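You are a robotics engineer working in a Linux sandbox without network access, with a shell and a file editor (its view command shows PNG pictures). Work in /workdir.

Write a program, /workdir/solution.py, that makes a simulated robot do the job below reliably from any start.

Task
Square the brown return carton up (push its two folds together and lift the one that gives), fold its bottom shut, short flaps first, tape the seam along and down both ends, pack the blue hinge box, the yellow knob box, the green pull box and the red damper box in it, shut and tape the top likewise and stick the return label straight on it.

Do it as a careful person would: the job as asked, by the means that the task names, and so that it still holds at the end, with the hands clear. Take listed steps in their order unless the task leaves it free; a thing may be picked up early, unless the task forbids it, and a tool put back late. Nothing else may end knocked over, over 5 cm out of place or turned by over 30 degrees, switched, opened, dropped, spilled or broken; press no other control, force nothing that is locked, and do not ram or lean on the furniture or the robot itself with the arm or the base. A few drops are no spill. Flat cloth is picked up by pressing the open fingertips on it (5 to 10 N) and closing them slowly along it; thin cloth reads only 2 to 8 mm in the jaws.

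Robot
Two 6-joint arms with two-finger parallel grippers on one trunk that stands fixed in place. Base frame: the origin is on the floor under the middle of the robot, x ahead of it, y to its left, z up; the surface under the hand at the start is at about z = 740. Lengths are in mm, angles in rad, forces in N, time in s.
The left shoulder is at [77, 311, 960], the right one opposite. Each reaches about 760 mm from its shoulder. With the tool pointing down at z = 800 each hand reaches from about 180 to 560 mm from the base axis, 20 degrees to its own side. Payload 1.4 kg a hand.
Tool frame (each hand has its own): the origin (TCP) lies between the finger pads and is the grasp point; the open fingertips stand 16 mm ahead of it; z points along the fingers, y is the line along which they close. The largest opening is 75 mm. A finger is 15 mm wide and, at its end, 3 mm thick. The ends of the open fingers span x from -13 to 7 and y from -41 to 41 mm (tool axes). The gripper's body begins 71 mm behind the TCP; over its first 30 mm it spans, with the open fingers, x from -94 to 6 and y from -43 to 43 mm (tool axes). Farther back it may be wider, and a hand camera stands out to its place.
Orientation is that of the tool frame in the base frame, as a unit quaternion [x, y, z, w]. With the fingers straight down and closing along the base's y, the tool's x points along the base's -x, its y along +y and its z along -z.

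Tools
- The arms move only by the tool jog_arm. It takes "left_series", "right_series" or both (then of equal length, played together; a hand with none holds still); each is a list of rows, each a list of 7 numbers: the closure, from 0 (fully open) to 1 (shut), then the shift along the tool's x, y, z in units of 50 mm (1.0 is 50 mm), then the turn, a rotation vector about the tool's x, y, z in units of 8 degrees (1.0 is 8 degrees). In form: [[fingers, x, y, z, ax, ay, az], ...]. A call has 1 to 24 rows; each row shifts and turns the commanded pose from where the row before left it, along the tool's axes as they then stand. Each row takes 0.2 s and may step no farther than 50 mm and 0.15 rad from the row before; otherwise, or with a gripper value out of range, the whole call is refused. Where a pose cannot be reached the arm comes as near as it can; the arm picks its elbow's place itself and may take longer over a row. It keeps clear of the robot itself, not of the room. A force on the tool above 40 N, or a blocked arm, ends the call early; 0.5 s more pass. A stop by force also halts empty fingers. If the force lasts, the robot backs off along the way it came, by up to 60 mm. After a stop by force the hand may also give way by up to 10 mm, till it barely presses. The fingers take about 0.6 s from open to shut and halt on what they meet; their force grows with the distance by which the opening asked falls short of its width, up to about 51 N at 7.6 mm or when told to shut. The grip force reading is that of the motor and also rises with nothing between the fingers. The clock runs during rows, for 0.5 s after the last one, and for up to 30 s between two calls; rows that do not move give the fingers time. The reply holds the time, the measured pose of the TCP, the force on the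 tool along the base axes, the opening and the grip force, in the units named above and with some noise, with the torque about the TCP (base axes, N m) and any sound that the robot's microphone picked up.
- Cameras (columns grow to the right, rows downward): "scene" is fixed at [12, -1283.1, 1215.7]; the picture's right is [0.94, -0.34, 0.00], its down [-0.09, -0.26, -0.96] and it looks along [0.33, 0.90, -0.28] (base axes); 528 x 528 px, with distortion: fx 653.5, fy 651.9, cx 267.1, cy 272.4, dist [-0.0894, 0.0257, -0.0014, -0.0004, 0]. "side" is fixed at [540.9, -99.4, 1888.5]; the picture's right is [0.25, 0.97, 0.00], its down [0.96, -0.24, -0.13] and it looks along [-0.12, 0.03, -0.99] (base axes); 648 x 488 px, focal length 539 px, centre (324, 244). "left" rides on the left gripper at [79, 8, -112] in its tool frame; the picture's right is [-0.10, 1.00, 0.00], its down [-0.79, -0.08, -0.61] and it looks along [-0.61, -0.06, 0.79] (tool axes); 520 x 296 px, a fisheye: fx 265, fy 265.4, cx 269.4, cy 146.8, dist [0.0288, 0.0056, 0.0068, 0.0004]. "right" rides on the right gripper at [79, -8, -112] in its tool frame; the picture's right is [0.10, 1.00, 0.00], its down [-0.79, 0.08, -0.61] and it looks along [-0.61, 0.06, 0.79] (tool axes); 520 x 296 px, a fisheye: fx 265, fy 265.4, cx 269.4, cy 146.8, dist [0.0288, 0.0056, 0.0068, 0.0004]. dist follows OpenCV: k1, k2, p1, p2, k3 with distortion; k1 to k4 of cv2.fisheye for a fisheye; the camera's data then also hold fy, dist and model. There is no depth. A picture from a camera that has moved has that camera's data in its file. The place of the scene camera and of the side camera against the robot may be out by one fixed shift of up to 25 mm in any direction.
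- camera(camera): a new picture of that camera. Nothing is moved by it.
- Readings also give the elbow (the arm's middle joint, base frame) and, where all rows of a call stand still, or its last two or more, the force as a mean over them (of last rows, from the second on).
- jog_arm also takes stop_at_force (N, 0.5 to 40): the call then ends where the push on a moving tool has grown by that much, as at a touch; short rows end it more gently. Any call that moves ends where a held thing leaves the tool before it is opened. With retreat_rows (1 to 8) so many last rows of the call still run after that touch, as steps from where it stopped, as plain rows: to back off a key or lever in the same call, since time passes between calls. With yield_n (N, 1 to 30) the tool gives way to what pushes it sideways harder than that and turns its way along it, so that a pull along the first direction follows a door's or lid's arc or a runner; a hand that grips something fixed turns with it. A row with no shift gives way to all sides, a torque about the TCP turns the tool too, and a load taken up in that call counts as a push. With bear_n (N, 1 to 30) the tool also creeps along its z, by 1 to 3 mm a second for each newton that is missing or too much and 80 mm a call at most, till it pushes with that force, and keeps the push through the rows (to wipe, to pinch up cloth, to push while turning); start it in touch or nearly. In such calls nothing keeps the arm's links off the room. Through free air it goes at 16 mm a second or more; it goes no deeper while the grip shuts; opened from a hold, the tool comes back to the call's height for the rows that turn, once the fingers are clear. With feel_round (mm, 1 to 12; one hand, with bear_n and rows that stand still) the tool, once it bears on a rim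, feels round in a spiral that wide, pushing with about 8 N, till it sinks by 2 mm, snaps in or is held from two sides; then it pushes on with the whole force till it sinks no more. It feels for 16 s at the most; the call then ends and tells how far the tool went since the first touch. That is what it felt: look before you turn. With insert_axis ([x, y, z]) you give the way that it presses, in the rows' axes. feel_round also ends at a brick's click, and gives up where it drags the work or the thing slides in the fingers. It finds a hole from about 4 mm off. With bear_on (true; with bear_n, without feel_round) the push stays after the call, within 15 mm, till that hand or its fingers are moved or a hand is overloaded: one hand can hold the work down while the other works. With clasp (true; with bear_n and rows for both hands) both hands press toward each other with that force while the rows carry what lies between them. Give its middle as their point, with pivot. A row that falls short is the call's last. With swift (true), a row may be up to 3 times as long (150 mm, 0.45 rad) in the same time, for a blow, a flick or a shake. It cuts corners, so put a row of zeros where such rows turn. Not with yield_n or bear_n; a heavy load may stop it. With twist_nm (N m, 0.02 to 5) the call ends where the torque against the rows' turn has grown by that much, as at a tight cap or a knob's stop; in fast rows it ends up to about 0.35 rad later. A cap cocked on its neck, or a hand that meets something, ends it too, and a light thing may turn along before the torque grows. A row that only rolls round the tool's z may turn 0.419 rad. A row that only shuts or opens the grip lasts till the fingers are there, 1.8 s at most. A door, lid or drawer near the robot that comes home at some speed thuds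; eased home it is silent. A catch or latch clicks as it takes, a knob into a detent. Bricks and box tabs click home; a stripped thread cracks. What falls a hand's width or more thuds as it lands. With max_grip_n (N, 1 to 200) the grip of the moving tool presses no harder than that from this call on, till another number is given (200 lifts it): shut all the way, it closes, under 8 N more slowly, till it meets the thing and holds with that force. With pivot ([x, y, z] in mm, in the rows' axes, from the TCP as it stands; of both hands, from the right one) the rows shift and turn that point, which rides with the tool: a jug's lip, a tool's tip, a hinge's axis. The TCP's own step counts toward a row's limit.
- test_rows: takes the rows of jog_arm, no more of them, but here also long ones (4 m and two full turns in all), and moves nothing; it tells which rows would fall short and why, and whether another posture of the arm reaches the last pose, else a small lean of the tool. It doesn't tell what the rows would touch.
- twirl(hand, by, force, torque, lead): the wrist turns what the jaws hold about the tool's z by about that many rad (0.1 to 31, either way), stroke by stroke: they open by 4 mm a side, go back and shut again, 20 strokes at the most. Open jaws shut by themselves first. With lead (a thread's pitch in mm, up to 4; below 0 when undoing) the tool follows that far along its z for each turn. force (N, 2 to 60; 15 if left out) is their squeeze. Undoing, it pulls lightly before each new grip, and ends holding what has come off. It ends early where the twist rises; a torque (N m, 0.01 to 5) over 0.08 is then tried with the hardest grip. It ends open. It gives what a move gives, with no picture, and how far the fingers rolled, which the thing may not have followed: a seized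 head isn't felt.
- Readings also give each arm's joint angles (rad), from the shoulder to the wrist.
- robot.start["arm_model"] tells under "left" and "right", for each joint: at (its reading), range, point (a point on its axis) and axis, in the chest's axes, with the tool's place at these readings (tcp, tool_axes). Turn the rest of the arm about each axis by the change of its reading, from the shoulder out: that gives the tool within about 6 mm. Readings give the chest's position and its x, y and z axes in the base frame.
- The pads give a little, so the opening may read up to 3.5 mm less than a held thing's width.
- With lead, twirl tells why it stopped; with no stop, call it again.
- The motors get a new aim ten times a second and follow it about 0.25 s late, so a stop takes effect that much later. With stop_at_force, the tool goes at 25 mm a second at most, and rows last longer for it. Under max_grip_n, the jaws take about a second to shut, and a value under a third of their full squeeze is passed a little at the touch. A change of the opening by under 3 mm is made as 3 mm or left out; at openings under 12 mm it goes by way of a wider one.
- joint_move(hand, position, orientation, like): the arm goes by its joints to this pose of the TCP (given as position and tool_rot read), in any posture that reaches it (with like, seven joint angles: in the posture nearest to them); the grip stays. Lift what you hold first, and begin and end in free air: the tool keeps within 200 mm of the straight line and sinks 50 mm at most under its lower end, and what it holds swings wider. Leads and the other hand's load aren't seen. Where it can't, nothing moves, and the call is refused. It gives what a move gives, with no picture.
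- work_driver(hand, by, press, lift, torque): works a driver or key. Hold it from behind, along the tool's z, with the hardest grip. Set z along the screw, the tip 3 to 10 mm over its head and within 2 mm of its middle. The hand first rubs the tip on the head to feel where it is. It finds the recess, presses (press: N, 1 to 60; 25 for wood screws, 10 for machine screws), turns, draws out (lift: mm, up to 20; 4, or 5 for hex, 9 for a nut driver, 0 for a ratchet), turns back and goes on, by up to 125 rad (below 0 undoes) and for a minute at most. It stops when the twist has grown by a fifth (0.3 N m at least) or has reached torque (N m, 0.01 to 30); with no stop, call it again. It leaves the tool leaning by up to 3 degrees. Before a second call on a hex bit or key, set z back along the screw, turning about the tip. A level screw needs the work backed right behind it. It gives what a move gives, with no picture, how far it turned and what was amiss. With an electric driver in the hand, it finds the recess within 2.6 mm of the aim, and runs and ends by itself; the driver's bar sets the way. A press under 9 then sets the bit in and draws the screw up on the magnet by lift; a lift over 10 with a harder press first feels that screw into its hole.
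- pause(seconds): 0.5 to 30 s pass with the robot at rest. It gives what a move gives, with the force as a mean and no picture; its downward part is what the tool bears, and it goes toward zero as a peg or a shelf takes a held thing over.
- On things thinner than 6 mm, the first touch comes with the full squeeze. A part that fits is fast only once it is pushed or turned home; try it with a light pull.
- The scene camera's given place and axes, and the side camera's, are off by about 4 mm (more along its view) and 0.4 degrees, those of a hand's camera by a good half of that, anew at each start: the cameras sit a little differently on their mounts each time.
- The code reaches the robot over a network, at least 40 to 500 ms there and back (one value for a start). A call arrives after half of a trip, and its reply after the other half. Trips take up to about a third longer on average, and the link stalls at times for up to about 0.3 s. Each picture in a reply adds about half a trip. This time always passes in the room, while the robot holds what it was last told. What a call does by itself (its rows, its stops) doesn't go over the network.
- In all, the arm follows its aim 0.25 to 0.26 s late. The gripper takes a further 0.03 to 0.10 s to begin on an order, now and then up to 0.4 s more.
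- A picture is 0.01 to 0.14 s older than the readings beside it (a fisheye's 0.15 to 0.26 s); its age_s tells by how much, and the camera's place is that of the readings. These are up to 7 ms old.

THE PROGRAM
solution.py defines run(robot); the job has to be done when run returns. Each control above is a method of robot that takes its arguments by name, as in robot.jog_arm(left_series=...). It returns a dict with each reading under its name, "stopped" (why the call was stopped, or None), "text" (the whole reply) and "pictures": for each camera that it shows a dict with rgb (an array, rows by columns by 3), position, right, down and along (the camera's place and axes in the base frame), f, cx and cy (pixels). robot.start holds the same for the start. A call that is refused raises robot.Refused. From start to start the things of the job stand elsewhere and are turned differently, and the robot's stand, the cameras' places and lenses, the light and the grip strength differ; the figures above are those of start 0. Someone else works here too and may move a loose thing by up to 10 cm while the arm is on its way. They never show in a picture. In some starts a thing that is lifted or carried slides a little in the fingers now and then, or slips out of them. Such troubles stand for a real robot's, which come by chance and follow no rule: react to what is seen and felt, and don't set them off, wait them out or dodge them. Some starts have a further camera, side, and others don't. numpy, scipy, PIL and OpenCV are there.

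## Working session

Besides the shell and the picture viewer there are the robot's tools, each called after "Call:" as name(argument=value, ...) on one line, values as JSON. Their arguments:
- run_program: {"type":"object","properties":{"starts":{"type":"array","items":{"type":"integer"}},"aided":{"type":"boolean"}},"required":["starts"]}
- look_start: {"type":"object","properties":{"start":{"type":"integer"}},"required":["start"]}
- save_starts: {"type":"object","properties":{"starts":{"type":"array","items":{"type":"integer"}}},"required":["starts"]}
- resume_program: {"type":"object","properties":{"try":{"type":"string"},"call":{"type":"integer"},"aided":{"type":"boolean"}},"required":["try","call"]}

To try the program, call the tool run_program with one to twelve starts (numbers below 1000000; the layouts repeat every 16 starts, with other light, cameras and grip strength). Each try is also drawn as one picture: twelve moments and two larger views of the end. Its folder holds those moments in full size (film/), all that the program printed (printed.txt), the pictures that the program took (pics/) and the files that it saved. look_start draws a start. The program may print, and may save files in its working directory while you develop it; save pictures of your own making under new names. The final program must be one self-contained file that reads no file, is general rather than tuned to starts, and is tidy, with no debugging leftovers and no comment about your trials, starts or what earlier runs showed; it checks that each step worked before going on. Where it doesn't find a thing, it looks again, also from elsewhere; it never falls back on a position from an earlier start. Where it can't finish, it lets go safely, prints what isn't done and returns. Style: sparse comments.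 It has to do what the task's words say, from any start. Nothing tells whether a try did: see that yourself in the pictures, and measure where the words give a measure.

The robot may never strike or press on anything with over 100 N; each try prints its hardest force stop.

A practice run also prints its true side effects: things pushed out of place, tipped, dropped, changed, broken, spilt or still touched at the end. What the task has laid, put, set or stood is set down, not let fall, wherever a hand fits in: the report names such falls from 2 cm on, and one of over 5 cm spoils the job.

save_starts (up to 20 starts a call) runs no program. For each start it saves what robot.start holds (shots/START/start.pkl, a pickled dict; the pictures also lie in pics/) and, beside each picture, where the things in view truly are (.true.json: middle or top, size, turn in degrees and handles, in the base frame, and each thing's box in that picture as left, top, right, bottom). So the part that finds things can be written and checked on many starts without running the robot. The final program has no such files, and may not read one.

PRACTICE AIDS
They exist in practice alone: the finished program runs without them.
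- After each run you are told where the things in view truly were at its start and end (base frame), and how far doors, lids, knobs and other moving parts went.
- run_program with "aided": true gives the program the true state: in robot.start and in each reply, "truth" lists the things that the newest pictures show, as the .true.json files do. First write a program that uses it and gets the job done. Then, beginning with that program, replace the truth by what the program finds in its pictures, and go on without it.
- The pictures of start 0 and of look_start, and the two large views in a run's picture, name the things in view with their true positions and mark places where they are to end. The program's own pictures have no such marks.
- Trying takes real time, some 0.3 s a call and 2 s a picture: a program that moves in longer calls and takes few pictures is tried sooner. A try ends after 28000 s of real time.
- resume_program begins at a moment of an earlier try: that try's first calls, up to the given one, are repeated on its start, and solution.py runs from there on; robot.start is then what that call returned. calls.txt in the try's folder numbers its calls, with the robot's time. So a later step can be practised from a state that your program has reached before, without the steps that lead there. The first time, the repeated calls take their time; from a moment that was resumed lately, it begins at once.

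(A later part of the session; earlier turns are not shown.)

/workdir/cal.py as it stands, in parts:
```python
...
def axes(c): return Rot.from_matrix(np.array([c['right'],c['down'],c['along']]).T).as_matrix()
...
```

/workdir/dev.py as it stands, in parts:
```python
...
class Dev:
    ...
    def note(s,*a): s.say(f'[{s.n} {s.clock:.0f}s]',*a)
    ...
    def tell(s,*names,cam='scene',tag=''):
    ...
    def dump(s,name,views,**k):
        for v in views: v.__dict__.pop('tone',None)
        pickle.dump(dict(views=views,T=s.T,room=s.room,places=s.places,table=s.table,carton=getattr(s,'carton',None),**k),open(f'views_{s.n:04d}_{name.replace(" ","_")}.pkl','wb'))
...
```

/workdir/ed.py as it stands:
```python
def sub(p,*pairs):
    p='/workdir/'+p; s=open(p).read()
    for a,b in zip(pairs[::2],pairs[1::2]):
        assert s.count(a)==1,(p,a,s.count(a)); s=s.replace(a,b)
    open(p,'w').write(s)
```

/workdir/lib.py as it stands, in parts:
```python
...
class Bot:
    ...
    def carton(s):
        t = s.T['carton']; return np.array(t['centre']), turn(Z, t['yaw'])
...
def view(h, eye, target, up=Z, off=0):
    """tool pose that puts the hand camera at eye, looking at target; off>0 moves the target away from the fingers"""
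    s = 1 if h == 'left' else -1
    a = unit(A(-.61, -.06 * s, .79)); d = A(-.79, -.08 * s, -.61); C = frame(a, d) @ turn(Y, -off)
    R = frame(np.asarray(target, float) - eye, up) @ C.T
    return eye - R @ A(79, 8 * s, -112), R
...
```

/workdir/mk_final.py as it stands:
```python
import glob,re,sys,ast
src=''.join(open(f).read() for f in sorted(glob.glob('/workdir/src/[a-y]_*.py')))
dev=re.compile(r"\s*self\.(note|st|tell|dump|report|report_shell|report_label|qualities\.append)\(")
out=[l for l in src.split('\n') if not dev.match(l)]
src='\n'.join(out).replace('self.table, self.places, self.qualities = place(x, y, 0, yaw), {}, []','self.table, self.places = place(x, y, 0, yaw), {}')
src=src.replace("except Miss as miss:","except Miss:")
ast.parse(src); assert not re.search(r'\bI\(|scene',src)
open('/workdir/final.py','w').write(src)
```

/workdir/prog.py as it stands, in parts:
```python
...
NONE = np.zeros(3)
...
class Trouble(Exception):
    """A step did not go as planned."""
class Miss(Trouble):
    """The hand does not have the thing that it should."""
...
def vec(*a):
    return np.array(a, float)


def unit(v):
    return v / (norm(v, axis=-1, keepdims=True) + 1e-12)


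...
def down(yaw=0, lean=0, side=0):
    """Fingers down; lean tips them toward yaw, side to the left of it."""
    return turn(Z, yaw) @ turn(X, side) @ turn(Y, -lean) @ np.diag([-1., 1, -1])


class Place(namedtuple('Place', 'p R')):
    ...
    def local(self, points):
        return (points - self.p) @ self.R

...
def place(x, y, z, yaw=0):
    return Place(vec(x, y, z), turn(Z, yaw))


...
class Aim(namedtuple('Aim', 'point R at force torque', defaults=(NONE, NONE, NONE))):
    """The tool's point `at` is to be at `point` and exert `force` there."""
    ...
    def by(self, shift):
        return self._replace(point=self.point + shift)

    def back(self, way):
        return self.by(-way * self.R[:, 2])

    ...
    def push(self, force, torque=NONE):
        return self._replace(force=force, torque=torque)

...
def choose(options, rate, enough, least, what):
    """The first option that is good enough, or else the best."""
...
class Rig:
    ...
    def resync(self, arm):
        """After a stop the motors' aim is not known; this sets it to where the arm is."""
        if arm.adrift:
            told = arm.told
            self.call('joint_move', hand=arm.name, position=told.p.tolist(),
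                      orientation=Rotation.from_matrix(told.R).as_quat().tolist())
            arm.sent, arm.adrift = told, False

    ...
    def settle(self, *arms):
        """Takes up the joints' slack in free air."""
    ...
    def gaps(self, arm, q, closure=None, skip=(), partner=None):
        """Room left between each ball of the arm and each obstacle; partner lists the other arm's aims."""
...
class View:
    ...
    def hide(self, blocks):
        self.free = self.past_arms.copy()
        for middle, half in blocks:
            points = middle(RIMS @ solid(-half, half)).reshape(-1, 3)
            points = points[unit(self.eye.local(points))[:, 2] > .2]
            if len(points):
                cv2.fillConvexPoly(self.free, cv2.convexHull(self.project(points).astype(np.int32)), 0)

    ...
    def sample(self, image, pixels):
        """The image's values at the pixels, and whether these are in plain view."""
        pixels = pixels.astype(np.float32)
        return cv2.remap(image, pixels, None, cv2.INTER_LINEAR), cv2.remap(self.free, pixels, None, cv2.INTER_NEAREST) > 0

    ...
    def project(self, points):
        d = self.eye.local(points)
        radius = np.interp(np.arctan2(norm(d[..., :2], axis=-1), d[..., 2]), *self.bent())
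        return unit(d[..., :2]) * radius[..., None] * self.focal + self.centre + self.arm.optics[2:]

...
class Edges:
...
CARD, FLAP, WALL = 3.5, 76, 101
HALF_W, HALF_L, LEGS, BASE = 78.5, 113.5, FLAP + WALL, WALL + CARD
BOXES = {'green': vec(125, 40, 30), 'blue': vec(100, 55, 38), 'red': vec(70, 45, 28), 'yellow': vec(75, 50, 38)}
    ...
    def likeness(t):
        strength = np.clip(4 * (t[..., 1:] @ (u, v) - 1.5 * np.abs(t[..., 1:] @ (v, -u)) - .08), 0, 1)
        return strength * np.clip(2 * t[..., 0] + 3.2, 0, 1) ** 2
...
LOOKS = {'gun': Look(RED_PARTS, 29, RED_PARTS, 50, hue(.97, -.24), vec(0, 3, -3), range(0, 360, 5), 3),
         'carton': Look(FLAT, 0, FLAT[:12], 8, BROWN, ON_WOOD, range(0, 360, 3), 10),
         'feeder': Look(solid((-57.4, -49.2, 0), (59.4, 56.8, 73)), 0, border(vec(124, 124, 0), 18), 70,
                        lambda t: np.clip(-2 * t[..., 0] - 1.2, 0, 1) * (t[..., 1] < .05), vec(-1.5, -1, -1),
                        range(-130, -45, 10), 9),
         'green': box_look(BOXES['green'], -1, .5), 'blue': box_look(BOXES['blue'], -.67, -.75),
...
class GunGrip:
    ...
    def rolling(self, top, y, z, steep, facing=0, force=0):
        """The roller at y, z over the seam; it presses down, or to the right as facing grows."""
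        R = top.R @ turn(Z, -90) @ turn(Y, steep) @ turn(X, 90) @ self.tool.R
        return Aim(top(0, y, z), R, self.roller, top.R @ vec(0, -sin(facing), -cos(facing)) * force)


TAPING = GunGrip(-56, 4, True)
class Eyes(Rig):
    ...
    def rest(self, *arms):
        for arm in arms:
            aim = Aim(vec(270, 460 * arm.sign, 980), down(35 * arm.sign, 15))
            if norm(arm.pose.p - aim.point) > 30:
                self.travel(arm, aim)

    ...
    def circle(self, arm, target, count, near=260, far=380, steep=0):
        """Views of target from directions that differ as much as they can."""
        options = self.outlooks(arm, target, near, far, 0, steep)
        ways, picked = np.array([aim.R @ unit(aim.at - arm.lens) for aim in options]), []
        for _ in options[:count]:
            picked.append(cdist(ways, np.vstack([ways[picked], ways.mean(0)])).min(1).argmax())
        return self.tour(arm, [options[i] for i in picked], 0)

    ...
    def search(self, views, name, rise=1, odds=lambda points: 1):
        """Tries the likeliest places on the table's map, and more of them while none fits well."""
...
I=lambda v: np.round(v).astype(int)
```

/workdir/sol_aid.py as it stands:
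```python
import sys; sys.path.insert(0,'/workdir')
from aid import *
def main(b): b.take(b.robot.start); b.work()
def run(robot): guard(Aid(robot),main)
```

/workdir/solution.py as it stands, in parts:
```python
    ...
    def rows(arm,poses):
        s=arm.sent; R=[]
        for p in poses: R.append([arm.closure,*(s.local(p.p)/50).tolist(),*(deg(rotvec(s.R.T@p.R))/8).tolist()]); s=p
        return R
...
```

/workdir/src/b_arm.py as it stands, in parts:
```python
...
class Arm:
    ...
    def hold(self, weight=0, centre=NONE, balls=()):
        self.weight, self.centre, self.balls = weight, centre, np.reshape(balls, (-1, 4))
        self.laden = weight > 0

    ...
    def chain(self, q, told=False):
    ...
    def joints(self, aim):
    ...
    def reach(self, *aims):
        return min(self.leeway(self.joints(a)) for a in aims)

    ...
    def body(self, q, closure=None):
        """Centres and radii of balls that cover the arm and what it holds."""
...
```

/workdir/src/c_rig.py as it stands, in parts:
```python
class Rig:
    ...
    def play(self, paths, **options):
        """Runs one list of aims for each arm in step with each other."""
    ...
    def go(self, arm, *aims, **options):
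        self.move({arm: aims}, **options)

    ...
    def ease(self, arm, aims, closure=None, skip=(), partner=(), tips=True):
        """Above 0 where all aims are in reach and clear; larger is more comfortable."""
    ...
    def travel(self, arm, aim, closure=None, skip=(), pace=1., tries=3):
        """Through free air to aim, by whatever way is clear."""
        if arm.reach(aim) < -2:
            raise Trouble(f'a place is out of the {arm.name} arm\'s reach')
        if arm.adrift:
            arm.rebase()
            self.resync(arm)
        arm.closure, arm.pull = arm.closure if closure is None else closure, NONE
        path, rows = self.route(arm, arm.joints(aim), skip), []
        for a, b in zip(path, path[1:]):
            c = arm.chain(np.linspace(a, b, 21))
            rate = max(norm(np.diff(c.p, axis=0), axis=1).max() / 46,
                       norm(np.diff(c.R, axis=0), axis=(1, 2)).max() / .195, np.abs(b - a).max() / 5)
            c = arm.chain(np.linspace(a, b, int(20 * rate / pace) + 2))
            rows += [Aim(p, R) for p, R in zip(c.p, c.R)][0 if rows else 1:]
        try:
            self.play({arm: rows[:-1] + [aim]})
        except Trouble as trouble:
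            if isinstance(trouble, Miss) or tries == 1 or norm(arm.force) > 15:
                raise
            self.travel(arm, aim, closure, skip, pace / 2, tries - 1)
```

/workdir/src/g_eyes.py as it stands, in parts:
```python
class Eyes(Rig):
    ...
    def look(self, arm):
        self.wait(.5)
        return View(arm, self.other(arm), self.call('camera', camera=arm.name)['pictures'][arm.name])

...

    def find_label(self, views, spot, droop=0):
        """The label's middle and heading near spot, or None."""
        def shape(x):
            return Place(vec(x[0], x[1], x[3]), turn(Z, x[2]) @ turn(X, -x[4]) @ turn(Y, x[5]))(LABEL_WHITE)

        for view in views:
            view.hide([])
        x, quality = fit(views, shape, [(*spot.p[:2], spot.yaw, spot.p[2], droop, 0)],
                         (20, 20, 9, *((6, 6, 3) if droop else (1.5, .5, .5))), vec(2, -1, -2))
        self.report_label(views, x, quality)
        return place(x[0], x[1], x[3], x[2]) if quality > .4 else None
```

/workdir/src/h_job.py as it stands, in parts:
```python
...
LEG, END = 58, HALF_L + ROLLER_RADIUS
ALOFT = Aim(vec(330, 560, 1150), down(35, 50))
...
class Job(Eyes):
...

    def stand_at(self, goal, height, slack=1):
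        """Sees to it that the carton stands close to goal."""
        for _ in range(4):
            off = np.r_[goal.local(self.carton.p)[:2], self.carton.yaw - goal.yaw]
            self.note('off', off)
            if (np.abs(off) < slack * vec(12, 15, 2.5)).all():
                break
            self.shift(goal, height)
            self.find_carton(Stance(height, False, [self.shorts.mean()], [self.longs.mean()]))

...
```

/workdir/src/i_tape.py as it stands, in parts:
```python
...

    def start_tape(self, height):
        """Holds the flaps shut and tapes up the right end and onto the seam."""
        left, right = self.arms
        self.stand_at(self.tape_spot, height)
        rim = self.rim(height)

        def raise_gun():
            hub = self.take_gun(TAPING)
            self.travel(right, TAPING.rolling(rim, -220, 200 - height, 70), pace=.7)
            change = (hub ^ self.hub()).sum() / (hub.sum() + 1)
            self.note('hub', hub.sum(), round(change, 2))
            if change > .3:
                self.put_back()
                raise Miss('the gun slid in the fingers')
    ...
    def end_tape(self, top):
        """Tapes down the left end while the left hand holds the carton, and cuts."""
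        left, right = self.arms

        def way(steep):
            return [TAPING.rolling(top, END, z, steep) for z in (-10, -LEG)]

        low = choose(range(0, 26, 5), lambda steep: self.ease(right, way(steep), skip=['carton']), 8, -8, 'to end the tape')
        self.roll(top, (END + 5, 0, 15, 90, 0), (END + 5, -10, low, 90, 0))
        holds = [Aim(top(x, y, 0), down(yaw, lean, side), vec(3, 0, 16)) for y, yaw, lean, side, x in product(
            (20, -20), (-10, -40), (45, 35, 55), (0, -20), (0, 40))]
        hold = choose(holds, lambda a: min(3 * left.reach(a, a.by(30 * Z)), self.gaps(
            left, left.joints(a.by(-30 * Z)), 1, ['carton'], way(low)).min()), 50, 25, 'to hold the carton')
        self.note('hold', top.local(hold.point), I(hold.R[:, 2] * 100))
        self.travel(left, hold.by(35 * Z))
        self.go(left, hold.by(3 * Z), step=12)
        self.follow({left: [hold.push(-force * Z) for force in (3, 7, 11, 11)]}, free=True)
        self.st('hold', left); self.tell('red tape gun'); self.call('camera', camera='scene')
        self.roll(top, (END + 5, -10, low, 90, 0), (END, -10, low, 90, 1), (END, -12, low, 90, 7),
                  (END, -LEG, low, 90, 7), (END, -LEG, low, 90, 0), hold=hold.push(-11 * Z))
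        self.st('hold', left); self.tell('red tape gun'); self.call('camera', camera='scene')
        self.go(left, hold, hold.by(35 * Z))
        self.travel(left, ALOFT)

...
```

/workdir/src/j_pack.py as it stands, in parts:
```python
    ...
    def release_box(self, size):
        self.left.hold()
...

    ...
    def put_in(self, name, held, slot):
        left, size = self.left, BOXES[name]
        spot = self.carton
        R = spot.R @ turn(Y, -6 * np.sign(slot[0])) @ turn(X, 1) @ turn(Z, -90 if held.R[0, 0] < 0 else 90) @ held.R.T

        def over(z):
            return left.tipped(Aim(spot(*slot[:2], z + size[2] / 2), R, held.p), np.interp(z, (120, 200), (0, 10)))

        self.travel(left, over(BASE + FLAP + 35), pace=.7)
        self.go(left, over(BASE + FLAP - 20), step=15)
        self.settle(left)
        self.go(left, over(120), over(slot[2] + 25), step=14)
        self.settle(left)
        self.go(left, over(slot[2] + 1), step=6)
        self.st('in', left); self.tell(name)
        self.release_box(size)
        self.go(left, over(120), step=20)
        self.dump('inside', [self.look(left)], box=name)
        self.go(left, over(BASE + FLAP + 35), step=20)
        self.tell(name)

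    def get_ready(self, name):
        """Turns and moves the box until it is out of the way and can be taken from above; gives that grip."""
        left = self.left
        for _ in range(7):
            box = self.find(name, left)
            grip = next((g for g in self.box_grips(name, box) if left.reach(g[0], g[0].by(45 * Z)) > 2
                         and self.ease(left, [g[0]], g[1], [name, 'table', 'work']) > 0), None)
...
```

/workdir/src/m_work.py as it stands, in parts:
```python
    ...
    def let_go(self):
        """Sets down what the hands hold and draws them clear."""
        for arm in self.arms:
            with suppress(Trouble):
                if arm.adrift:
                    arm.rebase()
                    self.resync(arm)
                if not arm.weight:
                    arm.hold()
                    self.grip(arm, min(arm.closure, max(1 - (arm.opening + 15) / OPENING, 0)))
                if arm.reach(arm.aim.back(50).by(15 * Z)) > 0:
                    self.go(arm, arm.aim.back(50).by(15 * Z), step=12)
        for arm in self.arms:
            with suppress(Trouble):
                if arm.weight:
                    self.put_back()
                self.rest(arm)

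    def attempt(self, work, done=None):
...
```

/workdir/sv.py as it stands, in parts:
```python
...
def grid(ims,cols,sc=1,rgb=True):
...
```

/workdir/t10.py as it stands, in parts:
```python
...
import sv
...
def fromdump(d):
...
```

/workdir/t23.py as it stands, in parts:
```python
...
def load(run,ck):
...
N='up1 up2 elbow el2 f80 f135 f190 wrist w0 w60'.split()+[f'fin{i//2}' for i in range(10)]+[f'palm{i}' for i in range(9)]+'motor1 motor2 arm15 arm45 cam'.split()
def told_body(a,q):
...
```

```bash
cd /workdir && cat runs/103*/log.txt | cut -c1-300 | tail; python3 -c "
import pickle,glob
o=pickle.load(open(glob.glob('runs/103*/tests.pkl')[0],'rb')); print(len(o))
for t in o[:3]: print(t[:4],str(t[6])[:900])"
```

```text
332
(array([ 54.79868811, -45.62962517,  48.20273065, -12.52674192,
        13.28295469]), np.int64(10), -10, 0) {'stopped': None, 'text': 'left hand would fall short: row 17, 18, 19, 20, 21 (row 17: the arm would meet the other arm; short by 10.0 mm and 0.0 rad; no clear posture reaches the last pose from here; it does with the tool turned by [0.175, 0.192, -0.052] rad about the base axes)', 'left hand would fall short': 'row 17, 18, 19, 20, 21 (row 17: the arm would meet the other arm; short by 10.0 mm and 0.0 rad; no clear posture reaches the last pose from here; it does with the tool turned by [0.175, 0.192, -0.052] rad about the base axes)', 'truth': [{'name': 'brown return carton', 'centre': [379.0, 83.0, 742.0], 'size': [220.0, 101.0, 4.0], 'yaw': -79.0, 'tilt': 0, 'foot_top_z': [740.0, 743.0]}, {'name': 'blue hinge box', 'centre': [249.0, 327.0, 759.0], 'size': [100.0, 55.0, 38.0], 'yaw': -96.0, 'tilt': 0, 'foot_top_z': [740.0, 778.0]}, {'name': 'brown return carton inside', 'top': [335.0, 
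(array([ 41.90877235, -28.40205614,  34.23577907, -23.89763547,
        31.44322098]), np.int64(10), -12, 7) {'stopped': None, 'text': 'every row is in reach', 'every row is in reach': '', 'truth': [{'name': 'brown return carton', 'centre': [379.0, 83.0, 742.0], 'size': [220.0, 101.0, 4.0], 'yaw': -79.0, 'tilt': 0, 'foot_top_z': [740.0, 743.0]}, {'name': 'blue hinge box', 'centre': [249.0, 327.0, 759.0], 'size': [100.0, 55.0, 38.0], 'yaw': -96.0, 'tilt': 0, 'foot_top_z': [740.0, 778.0]}, {'name': 'brown return carton inside', 'top': [335.0, 74.0, 818.0], 'size': [208.0, 138.0], 'yaw': -79.0}, {'name': 'yellow knob box', 'centre': [352.0, 354.0, 759.0], 'size': [75.0, 50.0, 38.0], 'yaw': -150.0, 'tilt': 0, 'foot_top_z': [740.0, 778.0]}, {'name': 'green pull box', 'centre': [617.0, 332.0, 755.0], 'size': [125.0, 40.0, 30.0], 'yaw': 133.0, 'tilt': 0, 'foot_top_z': [740.0, 770.0]}, {'name': 'red damper box', 'centre': [488.0, 337.0, 754.0], 'size': [70.0, 45.0, 28.0], 'yaw': -85.0, 'tilt': 0, 'foot
(array([57.97740598,  7.50771759, 40.36764793, -3.35092578,  5.22901622]), np.int64(10), -12, 7) {'stopped': None, 'text': 'left hand would fall short: row 15, 16, 17, 18, 19, 20, 21 (row 15: the arm would meet the other arm; short by 5.0 mm and 0.0 rad; no clear posture reaches the last pose from here; it does with the tool turned by [-0.175, 0.175, -0.087] rad about the base axes)', 'left hand would fall short': 'row 15, 16, 17, 18, 19, 20, 21 (row 15: the arm would meet the other arm; short by 5.0 mm and 0.0 rad; no clear posture reaches the last pose from here; it does with the tool turned by [-0.175, 0.175, -0.087] rad about the base axes)', 'truth': [{'name': 'brown return carton', 'centre': [379.0, 83.0, 742.0], 'size': [220.0, 101.0, 4.0], 'yaw': -79.0, 'tilt': 0, 'foot_top_z':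 [740.0, 743.0]}, {'name': 'blue hinge box', 'centre': [249.0, 327.0, 759.0], 'size': [100.0, 55.0, 38.0], 'yaw': -96.0, 'tilt': 0, 'foot_top_z': [740.0, 778.0]}, {'name': 'brown return carton inside',cat: 'runs/103*/log.txt': No such file or directory
```

```bash
cd /workdir && cat > t24.py <<'E'
from t23 import *
import re
o=pickle.load(open(glob.glob('runs/103*/tests.pkl')[0],'rb')); b=load('095_start39','long2'); left,right=b.arms; left.closure=1; right.closure=.7
DZ=np.array([200,120,*range(90,-100,-10)])
def segs(a,q):
    c=a.chain(q,True); P=c.points; t=np.linspace(0,1,25)[:,None]; f=unit(P[3]-P[2]); top=np.cross(f,c.axes[1]); T=lambda *v:c.p+c.R@vec(*v)
    ends=dict(up=(P[1],P[2]),fore=(P[2],P[3]),fore2=(P[2]+60*top,P[3]),wr=(P[3],P[4]),hand=(P[4],T(-44,0,-70)),fin=(T(-20,0,-70),T(0,0,10)),cam=(T(20,0,-122),T(79,0,-120)))
    return {k:u+t*(v-u) for k,(u,v) in ends.items()}
D=[]
for ob,low,z,f,ql,qr,r in o:
    m=re.search(r'\(row (\d+): ([^;]*);(?: short by (\d+))?',r['text'])
    if m and ('other arm' not in m[2] or int(m[1])<4): continue
    k=int(m[1])-1 if m else None
    q=ql[-1] if k is None else ql[k]+(ql[k-1]-ql[k])*min(float(m[3])/10,1)*.7
    D.append((ob,low,z,f,k,q,qr))
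if __name__=='__main__':
    print(len(D),sum(d[4] is not None for d in D))
    keys=None; M=[]
    for ob,low,z,f,k,q,qr in D:
        A,B=segs(left,q),segs(right,qr); keys=[(i,j) for i in A for j in B]; M.append([cdist(A[i],B[j]).min() for i,j in keys])
    M=np.array(M); hit=np.array([d[4] is not None for d in D])
    for i,kk in enumerate(keys):
        if M[:,i].min()<135: print(kk,'hit',I(np.percentile(M[hit,i],(0,5,25,50,75,95))),'free',I(np.percentile(M[~hit,i],(0,5,25))))
    G=[]
    for ob,low,z,f,k,q,qr in D:
        (bl,sl),(br,sr)=told_body(left,q),told_body(right,qr); g=cdist(bl,br)-sl[:,None]-sr; G.append(g)
    G=np.array(G); print('mine',I(np.percentile(G[hit].min((1,2)),(0,5,25,50,75,95,100))))
    from collections import Counter
    print(Counter((N[i],N[j]) for i,j in (np.unravel_index(g.argmin(),g.shape) for g in G[hit])).most_common(8))
E
python3 t24.py
```

```text
314 145
('up', 'fore') hit [121 127 140 159 182 214] free [123 136 158]
('up', 'fore2') hit [109 115 126 141 165 201] free [112 123 137]
('up', 'wr') hit [118 123 142 167 185 214] free [118 132 163]
('up', 'hand') hit [120 126 147 174 190 215] free [122 136 167]
('fore', 'up') hit [126 138 154 165 188 231] free [106 153 174]
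('fore', 'fore') hit [ 77  88 105 116 123 140] free [ 91 103 121]
('fore', 'fore2') hit [ 64  74  83  89 101 110] free [69 86 99]
('fore', 'wr') hit [107 118 138 169 202 228] free [115 127 155]
('fore', 'hand') hit [114 143 175 207 241 268] free [122 147 183]
('fore', 'fin') hit [ 96 133 178 218 249 278] free [ 98 137 168]
('fore', 'cam') hit [ 63  69 109 152 180 213] free [66 77 95]
('fore2', 'up') hit [136 145 158 169 193 234] free [119 159 181]
('fore2', 'fore') hit [ 90 102 123 134 142 153] free [102 118 137]
('fore2', 'fore2') hit [ 81  91 104 108 117 135] free [ 88 104 119]
('fore2', 'wr') hit [122 131 164 196 221 244] free [132 147 168]
('fore2', 'hand') hit [114 152 195 235 262 288] free [124 161 190]
('fore2', 'fin') hit [ 96 137 189 233 260 289] free [ 98 137 171]
('fore2', 'cam') hit [ 63  70 114 156 185 221] free [71 79 99]
('wr', 'fore') hit [102 116 139 152 177 204] free [113 128 151]
('wr', 'fore2') hit [ 97 115 131 155 178 203] free [112 130 150]
('wr', 'wr') hit [123 135 187 214 240 267] free [133 156 178]
('wr', 'hand') hit [114 157 215 255 280 314] free [124 165 198]
('wr', 'fin') hit [ 94 137 200 238 262 299] free [ 96 135 172]
('wr', 'cam') hit [ 55  65 114 148 175 205] free [67 75 96]
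('hand', 'fore2') hit [125 144 170 201 219 243] free [156 170 193]
('hand', 'fin') hit [105 154 212 240 264 295] free [105 143 182]
('hand', 'cam') hit [ 64  79 128 152 173 207] free [ 76  93 116]
('fin', 'cam') hit [112 126 155 182 198 221] free [119 140 163]
('cam', 'fore') hit [ 88 105 148 170 201 213] free [103 135 149]
('cam', 'fore2') hit [ 95 117 155 180 205 226] free [105 139 155]
('cam', 'wr') hit [103 131 170 191 210 241] free [106 140 156]
('cam', 'cam') hit [ 43  74 113 138 156 187] free [ 53  75 103]
mine [-7 -1 19 30 36 42 51]
[(('up2', 'w60'), 28), (('wrist', 'cam'), 21), (('f135', 'f80'), 15), (('f80', 'f80'), 15), (('f135', 'el2'), 12), (('f190', 'f80'), 10), (('f190', 'el2'), 9), (('elbow', 'f80'), 8)]
```

```bash
cd /workdir && cat > t.py <<'E'
from t24 import *
top=b.rim(BASE+CARD); right.hold(*TAPING.load); rows=[]
for ob,low,z,f,k,q,qr in D:
    y,yaw,lean,side,x=ob; a=Aim(top(x,y,0),down(yaw,lean,side),vec(3,0,16))
    tg=b.gaps(left,left.joints(a),1,['carton'],[TAPING.rolling(top,END,zz,low) for zz in (-10,-58)]).min()
    rows.append([*ob,low,z,f,-DZ[k] if k is not None else 100,tg,left.chain(left.joints(a)).points[2][2],left.chain(left.joints(a)).points[3][2]])
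R=np.array(rows)
for z in (-10,-12,-58):
  for low in (0,10,20):
    s=R[(R[:,6]==z)&(R[:,5]==low)]; print(z,low,len(s),'margin',I(np.percentile(s[:,8],(10,30,50,70))),'true',I(np.percentile(s[:,9],(10,50,90))))
s=R[R[:,6]==-12]
for r in s[np.argsort(-np.minimum(s[:,8],2*s[:,9]))][:22]: print(I(r))
h=R[:,8]<100; A=np.c_[R[:,:6],R[:,6]==-12,R[:,6]==-58,np.ones(len(R))]; c=np.linalg.lstsq(A,R[:,8],rcond=None)[0]; print(np.round(c,2).tolist())
E
python3 t.py
```

```text
-10 0 36 margin [ 80 100 100 100] true [23 46 69]
-10 10 28 margin [20 51 80 90] true [13 41 49]
-10 20 34 margin [-7 39 50 70] true [ 1 28 36]
-12 0 39 margin [ 46 100 100 100] true [22 51 64]
-12 10 37 margin [-10  38  80 100] true [-4 39 50]
-12 20 26 margin [-20  45  60  80] true [-8 26 34]
-58 0 26 margin [ 90 100 100 100] true [22 57 72]
-58 10 48 margin [ 38 100 100 100] true [11 36 48]
-58 20 40 margin [-30  50  70 100] true [-2 23 39]
[  -7  -13   28  -10   18    0  -12    7  100   58 1141 1093]
[  14    2   22  -21   12    0  -12    7  100   55 1162 1087]
[   2  -17   43  -16   17    0  -12    7  100   52 1178 1058]
[  35   -9   46    5   41    0  -12    7  100   62 1165 1067]
[ -14  -34   31  -11   31    0  -12    7  100   52 1135 1088]
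[  52   -2   30    6    3    0  -12    7  100   52 1152 1099]
[ -10  -25   32  -12   33    0  -12    7  100   57 1143 1085]
[ -25  -37   31  -17   17    0  -12    7  100   52 1134 1083]
[  32   -6   43    1   42    0  -12    7  100   62 1163 1074]
[  16   -4   28  -18    8    0  -12    7  100   56 1170 1084]
[  33  -22   21  -17   15    0  -12    7  100   54 1151 1094]
[  17    3   33   -1   27    0  -12    7  100   59 1135 1094]
[   8   -7   36  -16   16    0  -12    7  100   59 1172 1076]
[  31  -31   31  -10   -4   10  -12    7  100   48 1174 1089]
[  59  -33   31   15   29    0  -12    7  100   46 1165 1087]
[ -19  -36   48  -11    6   10  -12    7   90   52 1175 1050]
[ -36  -25   34   -2   -8    0  -12    7   90   65 1141 1087]
[  50    5   40  -16   16    0  -12    7  100   43 1188 1070]
[ -15  -48   41  -11   -8    0  -12    7  100   43 1169 1070]
[  29   -8   43  -14   24    0  -12    7  100   43 1183 1063]
[ -32  -47   44  -18   -4    0  -12    7  100   42 1164 1056]
[  18  -20   38  -20   -3    0  -12    7  100   41 1185 1064]
[0.18, -0.63, -2.06, -0.9, 0.72, -2.17, -8.01, 11.22, 132.08]
```

```bash
cd /workdir && cat > t.py <<'E'
from t23 import *
b=load('095_start39','long2'); left,right=b.arms; right.hold(*TAPING.load); right.closure=1; top=b.rim(BASE+CARD)
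names=[k for k,bl in b.room.items() if k!='carton' for _ in bl]+['shoulder']; NN=N+[f'gun{i}' for i in range(9)]
for low in (0,5,10,15):
  for z in (-10,-58):
    q=right.joints(TAPING.rolling(top,END,z,low)); G=b.gaps(right,q,skip=['carton'],partner=[]); c,r=right.body(q)
    print(low,z,[(NN[i],names[j],round(G[i,j]),I(c[i]).tolist()) for i,j in zip(*np.unravel_index(np.argsort(G.ravel())[:3],G.shape))])
E
python3 t.py; grep -h -o "the arm would meet [a-z ']*" runs/*/log.txt | sort | uniq -c;  grep -h -o "the [a-z]* [a-z]* leant on.*" runs/09*/log.txt runs/08*/log.txt | cut -c1-60 | sort | uniq -c
```

```text
0 -10 [('wrist', 'robot', 3, [203, 175, 872]), ('motor2', 'robot', 22, [222, 245, 871]), ('w0', 'robot', 25, [226, 246, 871])]
0 -58 [('f190', 'robot', -6, [188, 131, 868]), ('wrist', 'robot', 1, [203, 175, 824]), ('f135', 'robot', 19, [175, 92, 906])]
5 -10 [('wrist', 'robot', 12, [203, 172, 891]), ('motor2', 'robot', 29, [223, 241, 891]), ('w0', 'robot', 32, [227, 242, 891])]
5 -58 [('wrist', 'robot', 1, [203, 172, 843]), ('f190', 'robot', 5, [188, 129, 888]), ('motor2', 'robot', 21, [223, 241, 843])]
10 -10 [('wrist', 'robot', 25, [203, 166, 909]), ('motor2', 'robot', 40, [224, 236, 910]), ('w0', 'robot', 43, [227, 236, 910])]
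10 -58 [('wrist', 'robot', 2, [203, 166, 861]), ('f190', 'robot', 21, [189, 125, 907]), ('motor2', 'robot', 22, [224, 236, 862])]
15 -10 [('wrist', 'robot', 40, [204, 159, 927]), ('motor2', 'robot', 54, [225, 229, 929]), ('w0', 'robot', 57, [228, 229, 929])]
15 -58 [('wrist', 'robot', 7, [204, 159, 879]), ('motor2', 'robot', 27, [225, 229, 881]), ('w0', 'robot', 30, [228, 229, 881])]
    110 the arm would meet the other arm
      9 the arm would meet the robot's body
      1 the right forearm leant on something, up to 4 N:  heard: sna
      1 the right forearm leant on something, up to 5 N: 
      1 the right forearm leant on something, up to 9 N: 
```

```bash
cd /workdir && cat > t.py <<'E'
from t23 import *
for run in ('095_start39','095_start34'):
  b=load(run,'long2'); left,right=b.arms; right.hold(*TAPING.load); right.closure=1; print(run,b.tape_spot.p,b.tape_spot.yaw)
  for y in (-95,-80,-60):
    for yaw in (1,3,5,7,9):
        o=''
        for x in (422,432,442,452):
            top=place(x,y,TABLE+BASE+CARD,yaw); T2=place(x,y,TABLE+LEGS+CARD,yaw)
            W=[TAPING.rolling(top,END,z,5) for z in (-10,-58)]
            g=b.gaps(right,np.array([right.joints(w) for w in W]),skip=['carton'],partner=[]).min()
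            r=right.reach(*W,*[TAPING.rolling(t,*a) for t in (top,T2) for a in [(END+5,0,15),(END+6,-58,30),(END+25,-48,55),(END+90,30,55),(-END,-58,80)]])
            o+=f' | {g:3.0f} {r:3.0f}'
        print(y,yaw,o)
E
python3 t.py
```

```text
095_start39 [433. -85. 740.] 5.0
-95 1  |  17   4 |  -4  -8 |  -4  -8 |  -3  -8
-95 3  |  12  15 |  18  13 |  24   9 |  18   2
-95 5  |   4  15 |  12  15 |  18  16 |  24  16
-95 7  |  -6  15 |   2  15 |  11  16 |  19  16
-95 9  | -17  15 |  -8  16 |   1  16 |  10  16
-80 1  |  -3  -8 |  -3  -8 |  -2  -8 |  -2  -8
-80 3  |  -4  -8 |  -4  -8 |  -3  -8 |  -3  -8
-80 5  |   3  13 |   8   8 |  13   2 |  -4  -8
-80 7  |  -6  15 |   3  16 |   9  16 |  15  13
-80 9  | -16  15 |  -7  16 |   2  16 |  10  17
-60 1  |  -1  -8 |  -1  -8 |  -0  -8 |   0  -8
-60 3  |  -2  -8 |  -2  -8 |  -1  -8 |  -1  -8
-60 5  |  -5  -8 |  -3  -8 |  -2  -8 |  -2  -8
-60 7  | -12  -8 |  -5  -8 |  -4  -8 |  -3  -8
-60 9  | -15  14 |  -7  11 |  -1   6 |   3  -1
095_start34 [433. -85. 740.] 5.0
-95 1  |  20  11 |  26   5 |   2  -6 |  -2  -8
-95 3  |  15  13 |  21  13 |  27  14 |  33  10
-95 5  |   5  13 |  14  13 |  21  14 |  27  14
-95 7  |  -6  13 |   3  14 |  12  14 |  21  14
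-95 9  | -16  14 |  -7  14 |   2  14 |  11  14
-80 1  |  -1  -8 |  -1  -8 |  -1  -8 |  -0  -8
-80 3  |  10   4 |  -2  -8 |  -2  -8 |  -1  -8
-80 5  |   5  13 |  11  14 |  17   9 |  23   4
-80 7  |  -5  13 |   4  14 |  12  14 |  18  14
-80 9  | -15  14 |  -7  14 |   2  14 |  11  15
-60 1  |   1  -8 |   1  -8 |   1  -8 |   2  -8
-60 3  |  -0  -8 |  -0  -8 |   0  -8 |   1  -8
-60 5  |  -3  -8 |  -1  -8 |  -1  -8 |  -1  -8
-60 7  |  -5   5 |  -1  -2 |  -2  -8 |  -2  -8
-60 9  | -15  14 |  -6  14 |   2  12 |   8   8
```

```bash
cd /workdir && python3 - <<'E'
from ed import sub
sub('src/h_job.py','''    def stand_at(self, goal, height, slack=1):
        """Sees to it that the carton stands close to goal."""''','''    def stand_at(self, goal, height, slack=1, suits=lambda spot: True):
        """Sees to it that the carton stands close to goal."""''','''slack * vec(12, 15, 2.5)).all():''','''slack * vec(12, 15, 2.5)).all() and suits(self.carton):''')
sub('src/i_tape.py','''    def start_tape(self, height):
        """Holds the flaps shut and tapes up the right end and onto the seam."""
        left, right = self.arms
        self.stand_at(self.tape_spot, height)
        rim = self.rim(height)
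''','''    def stand_for_tape(self, height):
        """At the left end the right arm is at full stretch and close to the trunk, so the carton's place matters."""
        def rate(spot, yaws=(-1.5, 1.5)):
            tops = [place(*spot(0, 0, height + CARD), spot.yaw + yaw) for yaw in yaws]
            return self.ease(self.right, [TAPING.rolling(top, END + 5, z, 5) for top in tops for z in (0, -LEG)], 1, ['carton'])

        spots = [place(*(self.tape_spot.p + (x, y, 0)), self.tape_spot.yaw + yaw)
                 for y, x, yaw in product((0, -8), (4, 10, 16, 22), (1, 2, 3))]
        goal = choose(spots, rate, 9, -np.inf, 'to tape')
        self.note('tape spot', I(goal.p), goal.yaw, round(rate(goal)), round(rate(self.carton, [0])))
        self.stand_at(goal, height, 1.3, lambda spot: rate(spot, [0]) > min(rate(goal), 9) - 4)

    def start_tape(self, height):
        """Takes the gun and holds the flaps shut."""
        left, right = self.arms
        self.stand_for_tape(height)
        rim = self.rim(height)
''',"skip=['carton']), 8, -8, 'to end the tape')","skip=['carton']), 3, -8, 'to end the tape')",
'''        holds = [Aim(top(x, y, 0), down(yaw, lean, side), vec(3, 0, 16)) for y, yaw, lean, side, x in product(
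            (20, -20), (-10, -40), (45, 35, 55), (0, -20), (0, 40))]
        hold = choose(holds, lambda a: min(3 * left.reach(a, a.by(30 * Z)), self.gaps(
            left, left.joints(a.by(-30 * Z)), 1, ['carton'], way(low)).min()), 50, 25, 'to hold the carton')
''','''        holds = [Aim(top(18, y, 0), down(yaw, 32, -12), vec(3, 2, 16)) for y, yaw in product((10, -10), (-20, -5))]
        hold = choose(holds, lambda a: self.ease(left, [a, a.by(30 * Z)], 1, ['carton'], way(low)), 35, 10, 'to hold the carton')
''')
sub('src/c_rig.py','''            self.play({arm: rows[:-1] + [aim]})
''','''            self.play({arm: rows[:-1] + [aim]})
            if arm.adrift:
                raise Trouble(f'the {arm.name} arm falls short')
''')
sub('src/m_work.py','''                if arm.reach(arm.aim.back(50).by(15 * Z)) > 0:
                    self.go(arm, arm.aim.back(50).by(15 * Z), step=12)
        for arm in self.arms:
            with suppress(Trouble):
                if arm.weight:
                    self.put_back()
                self.rest(arm)
''','''                ways = [arm.aim.push(NONE).back(back).by(up * Z) for back, up in ((50, 15), (25, 45), (0, 70))]
                self.go(arm, choose(ways, lambda aim: self.ease(arm, [aim], None, ['carton'], None), 10, -20, 'to draw back'), step=12)
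        if self.right.weight:
            with suppress(Trouble):
                self.travel(self.left, ALOFT)
        for arm in self.arms:
            with suppress(Trouble):
                if arm.weight:
                    self.put_back()
        for arm in self.arms[::-1]:
            with suppress(Trouble):
                self.rest(arm)
''')
E
python3 mk.py; grep -h -B1 -A1 "robot's body" runs/09*/log.txt runs/08[4-9]*/log.txt | cut -c1-200 | head -12; grep -c "out of reach" runs/095*/log.txt runs/088*/log.txt | tr '\n' ' '; N="tape spot,hold" timeout 570 ./mm parked taped2 0 2 7 10 2>&1 | cut -c1-150
```

```text
runs/095_start32/log.txt:0 runs/095_start34/log.txt:13 runs/095_start36/log.txt:0 runs/095_start39/log.txt:27 runs/095_start40/log.txt:0 runs/095_start41/log.txt:0 runs/095_start46/log.txt:0 runs/095_start47/log.txt:0 runs/088_start32/log.txt:1 runs/088_start33/log.txt:0 runs/088_start37/log.txt:0 runs/088_start38/log.txt:0 runs/088_start41/log.txt:0 runs/088_start42/log.txt:0 runs/088_start46/log.txt:0 runs/088_start47/log.txt:0 layout 0
 tape spot [437 -85 740] 6.000000000000001 34 40
 hold [18. 10. 0.] [44 -35 -83]
 tape spot [443 -85 740] 6.000000000000001 12 16
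 hold [18. 10. 0.] [44 -35 -83]
layout 2
 tape spot [437 -85 740] 6.000000000000001 32 39
 hold [18. 10. 0.] [44 -35 -83]
 tape spot [443 -85 740] 6.000000000000001 10 12
 hold [18. 10. 0.] [44 -35 -83]
layout 7
 tape spot [437 -85 740] 6.000000000000001 31 38
 hold [18. 10. 0.] [44 -35 -83]
 tape spot [455 -85 740] 8.0 10 8
 hold [18. 10. 0.] [44 -35 -83]
layout 10
 tape spot [437 -85 740] 6.000000000000001 33 39
 hold [18. 10. 0.] [44 -35 -83]
 tape spot [449 -85 740] 7.0 10 11
 hold [18. 10. 0.] [44 -35 -83]
```

```bash
cd /workdir && cat > t.py <<'E'
from t10 import *
ims=[]
for f in sorted(glob.glob('runs/09*/views_*inside.pkl')+glob.glob('runs/088*/views_*inside.pkl')):
    d=pickle.load(open(f,'rb')); v=d['views'][0]; n=d['box']; size=BOXES[n]; c=d['carton']; sl=SLOTS[n]
    P=c(vec(*[[(sl[0]+x*size[1]*.3,sl[1]+y*size[0]*.4,sl[2]+size[2]-3) for x in (-1,0,1)] for y in np.linspace(-1,1,7)]))
    v.hide([]); L,seen=v.sample(LOOKS[n].likeness(v.tone-np.median(v.tone,(0,1))*0).astype(np.float32),v.project(P))
    t=d['T'][NAME[n]]; print(f[5:17],n[:3],f'{L[seen].mean():.2f}' if seen.any() else '-',seen.sum(),I(c.local(t['centre'])-sl-size*Z/2),t['tilt'],end=' | ' if n!='yellow' else '\n')
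    if '095_start39' in f or '095_start46' in f:
        im=v.rgb.copy()
        for p in v.project(P).reshape(-1,2): cv2.circle(im,p.astype(int).tolist(),2,(255,255,255),-1)
        ims.append(im)
sv.grid(ims,4,.62)
E
python3 t.py | sed -E 's/ +/ /g; s/\[ /[/g; s/\| 0[0-9]+_start[0-9]+\//|/g'
```

```text
088_start33/ gre 0.00 21 [0 -3 2] 0 | blu 0.00 21 [1 2 -1] 3 | red 0.00 21 [1 -1 0] 0 | yel 0.14 21 [2 -1 -1] 3
088_start37/ gre 0.00 21 [0 -5 0] 0 | blu 0.00 21 [4 -2 0] 0 | red 0.02 21 [2 1 0] 0 | yel 0.08 21 [1 -2 0] 0
088_start38/ gre 0.00 21 [1 0 2] 1 | blu 0.00 21 [0 5 0] 3 | red 0.00 21 [-2 1 0] 0 | yel 0.00 21 [-3 3 -1] 3
088_start42/ gre 0.01 21 [5 -6 1] 0 | blu 0.00 21 [3 0 0] 0 | red 0.00 21 [3 0 0] 0 | yel 0.12 21 [4 -1 0] 0
088_start46/ gre 0.00 21 [-5 -1 3] 0 | blu 0.00 21 [-3 2 0] 3 | red 0.00 21 [-6 2 0] 0 | yel 0.02 21 [-3 3 -1] 3
095_start34/ gre 0.00 21 [-1 -2 1] 1 | blu 0.00 21 [-2 0 0] 0 | red 0.00 21 [-6 1 0] 0 | yel 0.03 21 [-2 2 0] 0
095_start39/ gre 0.00 21 [0 -3 3] 0 | blu 0.00 21 [3 1 -1] 3 | red 0.00 21 [0 1 0] 0 | yel 0.01 21 [0 1 -1] 3
095_start40/ gre 0.14 21 [0 -8 4] 0 | blu 0.00 21 [2 2 0] 4 | red 0.00 21 [-3 2 1] 1 | yel 0.03 21 [0 2 0] 3
095_start41/ gre 0.03 21 [3 -3 1] 0 | gre 0.00 21 [-2 -3 1] 0 | blu 0.00 21 [0 1 -1] 3 | red 0.00 21 [0 2 0] 0 | yel 0.10 21 [-2 0 -1] 3
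```

View /workdir/v/a.png

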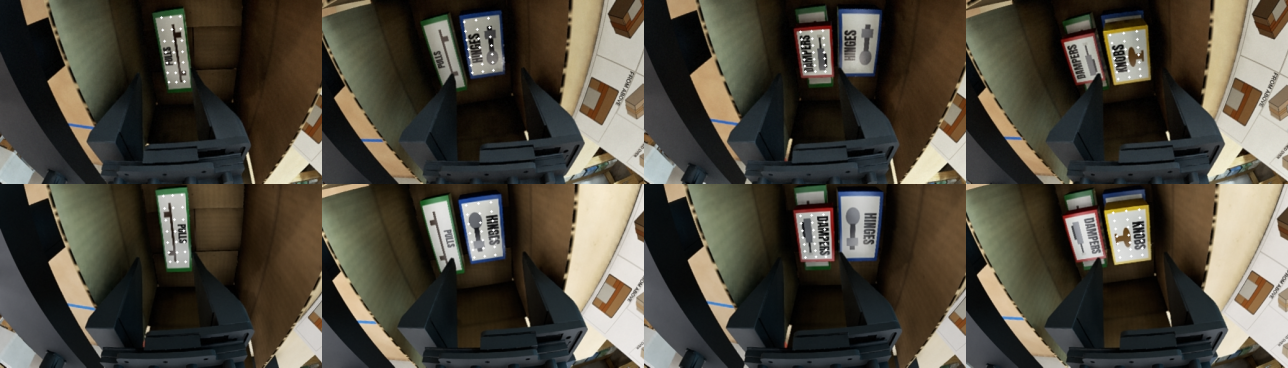

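```bash
cd /workdir && cat > t.py <<'E'
from t10 import *
R={}
for f in sorted(glob.glob('runs/09*/views_*inside.pkl')+glob.glob('runs/08*/views_*inside.pkl')):
    d=pickle.load(open(f,'rb')); v=d['views'][0]; c=d['carton']; v.hide([])
    for n in list(BOXES)[list(BOXES).index(d['box']):]:
        size=BOXES[n]; sl=SLOTS[n]
        P=c(np.stack(np.mgrid[-45:46:1.5,-80:81:1.5,:1],-1)[:,:,0]+sl+size*Z)
        t,seen=v.sample(v.tone,v.project(P)); t=t[seen]
        L=LOOKS[n].likeness(t-np.percentile(t[:,0],90)*X)
        R.setdefault((n,n==d['box']),[]).append(L.mean()*100)
for k,v in sorted(R.items()): print(k,len(v),np.round(np.percentile(v,(0,10,50,90,100)),2).tolist())
E
python3 t.py
```

```text
('blue', False) 12 [0.0, 0.0, 0.0, 0.0, 0.01]
('blue', True) 11 [2.81, 3.35, 5.5, 7.21, 7.29]
('green', True) 12 [1.56, 1.86, 3.93, 6.1, 6.7]
('red', False) 23 [0.0, 0.0, 0.0, 0.0, 0.01]
('red', True) 11 [2.52, 2.9, 4.01, 5.12, 5.56]
('yellow', False) 34 [0.0, 0.02, 0.21, 4.38, 6.73]
('yellow', True) 11 [6.54, 7.61, 8.04, 9.27, 9.83]
```

```bash
cd /workdir && python3 - <<'E'
from ed import sub
sub('src/j_pack.py','''        self.go(left, over(BASE + FLAP - 20), step=15)
        self.settle(left)
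        self.go(left, over(120), over(slot[2] + 25), step=14)
        self.settle(left)
        self.go(left, over(slot[2] + 1), step=6)
        self.st('in', left); self.tell(name)
        self.release_box(size)
        self.go(left, over(120), step=20)
        self.dump('inside', [self.look(left)], box=name)
        self.go(left, over(BASE + FLAP + 35), step=20)
        self.tell(name)
''','''        try:
            self.go(left, over(BASE + FLAP - 20), step=15)
            self.settle(left)
            self.go(left, over(120), over(slot[2] + 25), step=14)
            self.settle(left)
            self.go(left, over(slot[2] + 1), step=6)
        except Miss:
            self.note('MISS over the carton')
            self.resync(left)
        self.st('in', left); self.tell(name)
        self.release_box(size)
        self.go(left, over(120), step=20)
        inside = self.box_inside(name, self.look(left))
        self.go(left, over(BASE + FLAP + 35), step=20)
        self.tell(name)
        if not inside:
            raise Miss(f'the {name} box is not in the carton')
''')
sub('src/g_eyes.py','''    def find_label(self''','''    def box_inside(self, name, view):
        """Whether the box's colour shows in the carton; the brightest spots there count as white."""
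        tone, seen = view.sample(view.tone, view.project(self.carton(np.stack(np.mgrid[-68:69, -104:105, 50:51], -1)[:, :, 0])))
        tone = tone[seen]
        area = LOOKS[name].likeness(tone - tone[tone[:, 0] >= np.percentile(tone[:, 0], 96)].mean(0)).sum()
        self.note('inside', name, round(area))
        return area > 50

    def find_label(self''')
E
python3 mk.py; cat > t.py <<'E'
from t10 import *
R={}
for f in sorted(glob.glob('runs/09*/views_*inside.pkl')+glob.glob('runs/08*/views_*inside.pkl')):
    d=pickle.load(open(f,'rb')); v=d['views'][0]; b=fromdump(d); v.hide([])
    for n in list(BOXES)[list(BOXES).index(d['box']):]:
        b.note=lambda *a: R.setdefault((n,n==d['box']),[]).append(a[2]); b.box_inside(n,v)
for k,v in sorted(R.items()): print(k,len(v),I(np.percentile(v,(0,10,50,90,100))).tolist())
E
python3 t.py
```

```text
('blue', False) 12 [0, 0, 11, 160, 198]
('blue', True) 11 [439, 526, 633, 791, 841]
('green', True) 12 [379, 425, 482, 628, 648]
('red', False) 23 [0, 0, 0, 0, 2]
('red', True) 11 [399, 423, 514, 575, 599]
('yellow', False) 34 [0, 1, 5, 21, 35]
('yellow', True) 11 [1129, 1156, 1274, 1346, 1355]
```

```bash
cd /workdir && python3 - <<'E'
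from ed import sub
sub('src/g_eyes.py','return area > 50','return area > 230')
E
python3 mk.py && python3 mk_final.py && grep -n "def box_inside" -A8 final.py && grep -n "def stand_for_tape\|def eased\|def add_row\|def judge" final.py && cp sol_aid.py solution.py && cp -r src src_103
```

```text
1159:    def box_inside(self, name, view):
1160-        """Whether the box's colour shows in the carton; the brightest spots there count as white."""
1161-        tone, seen = view.sample(view.tone, view.project(self.carton(np.stack(np.mgrid[-68:69, -104:105, 50:51], -1)[:, :, 0])))
1162-        tone = tone[seen]
1163-        area = LOOKS[name].likeness(tone - tone[tone[:, 0] >= np.percentile(tone[:, 0], 96)].mean(0)).sum()
1164-        return area > 230
1165-
1166-    def find_label(self, views, spot, droop=0):
1167-        """The label's middle and heading near spot, or None."""
275:    def eased(self):
385:    def add_row(series, goal):
1006:    def judge(self, views, name, stray):
1573:    def stand_for_tape(self, height):
```

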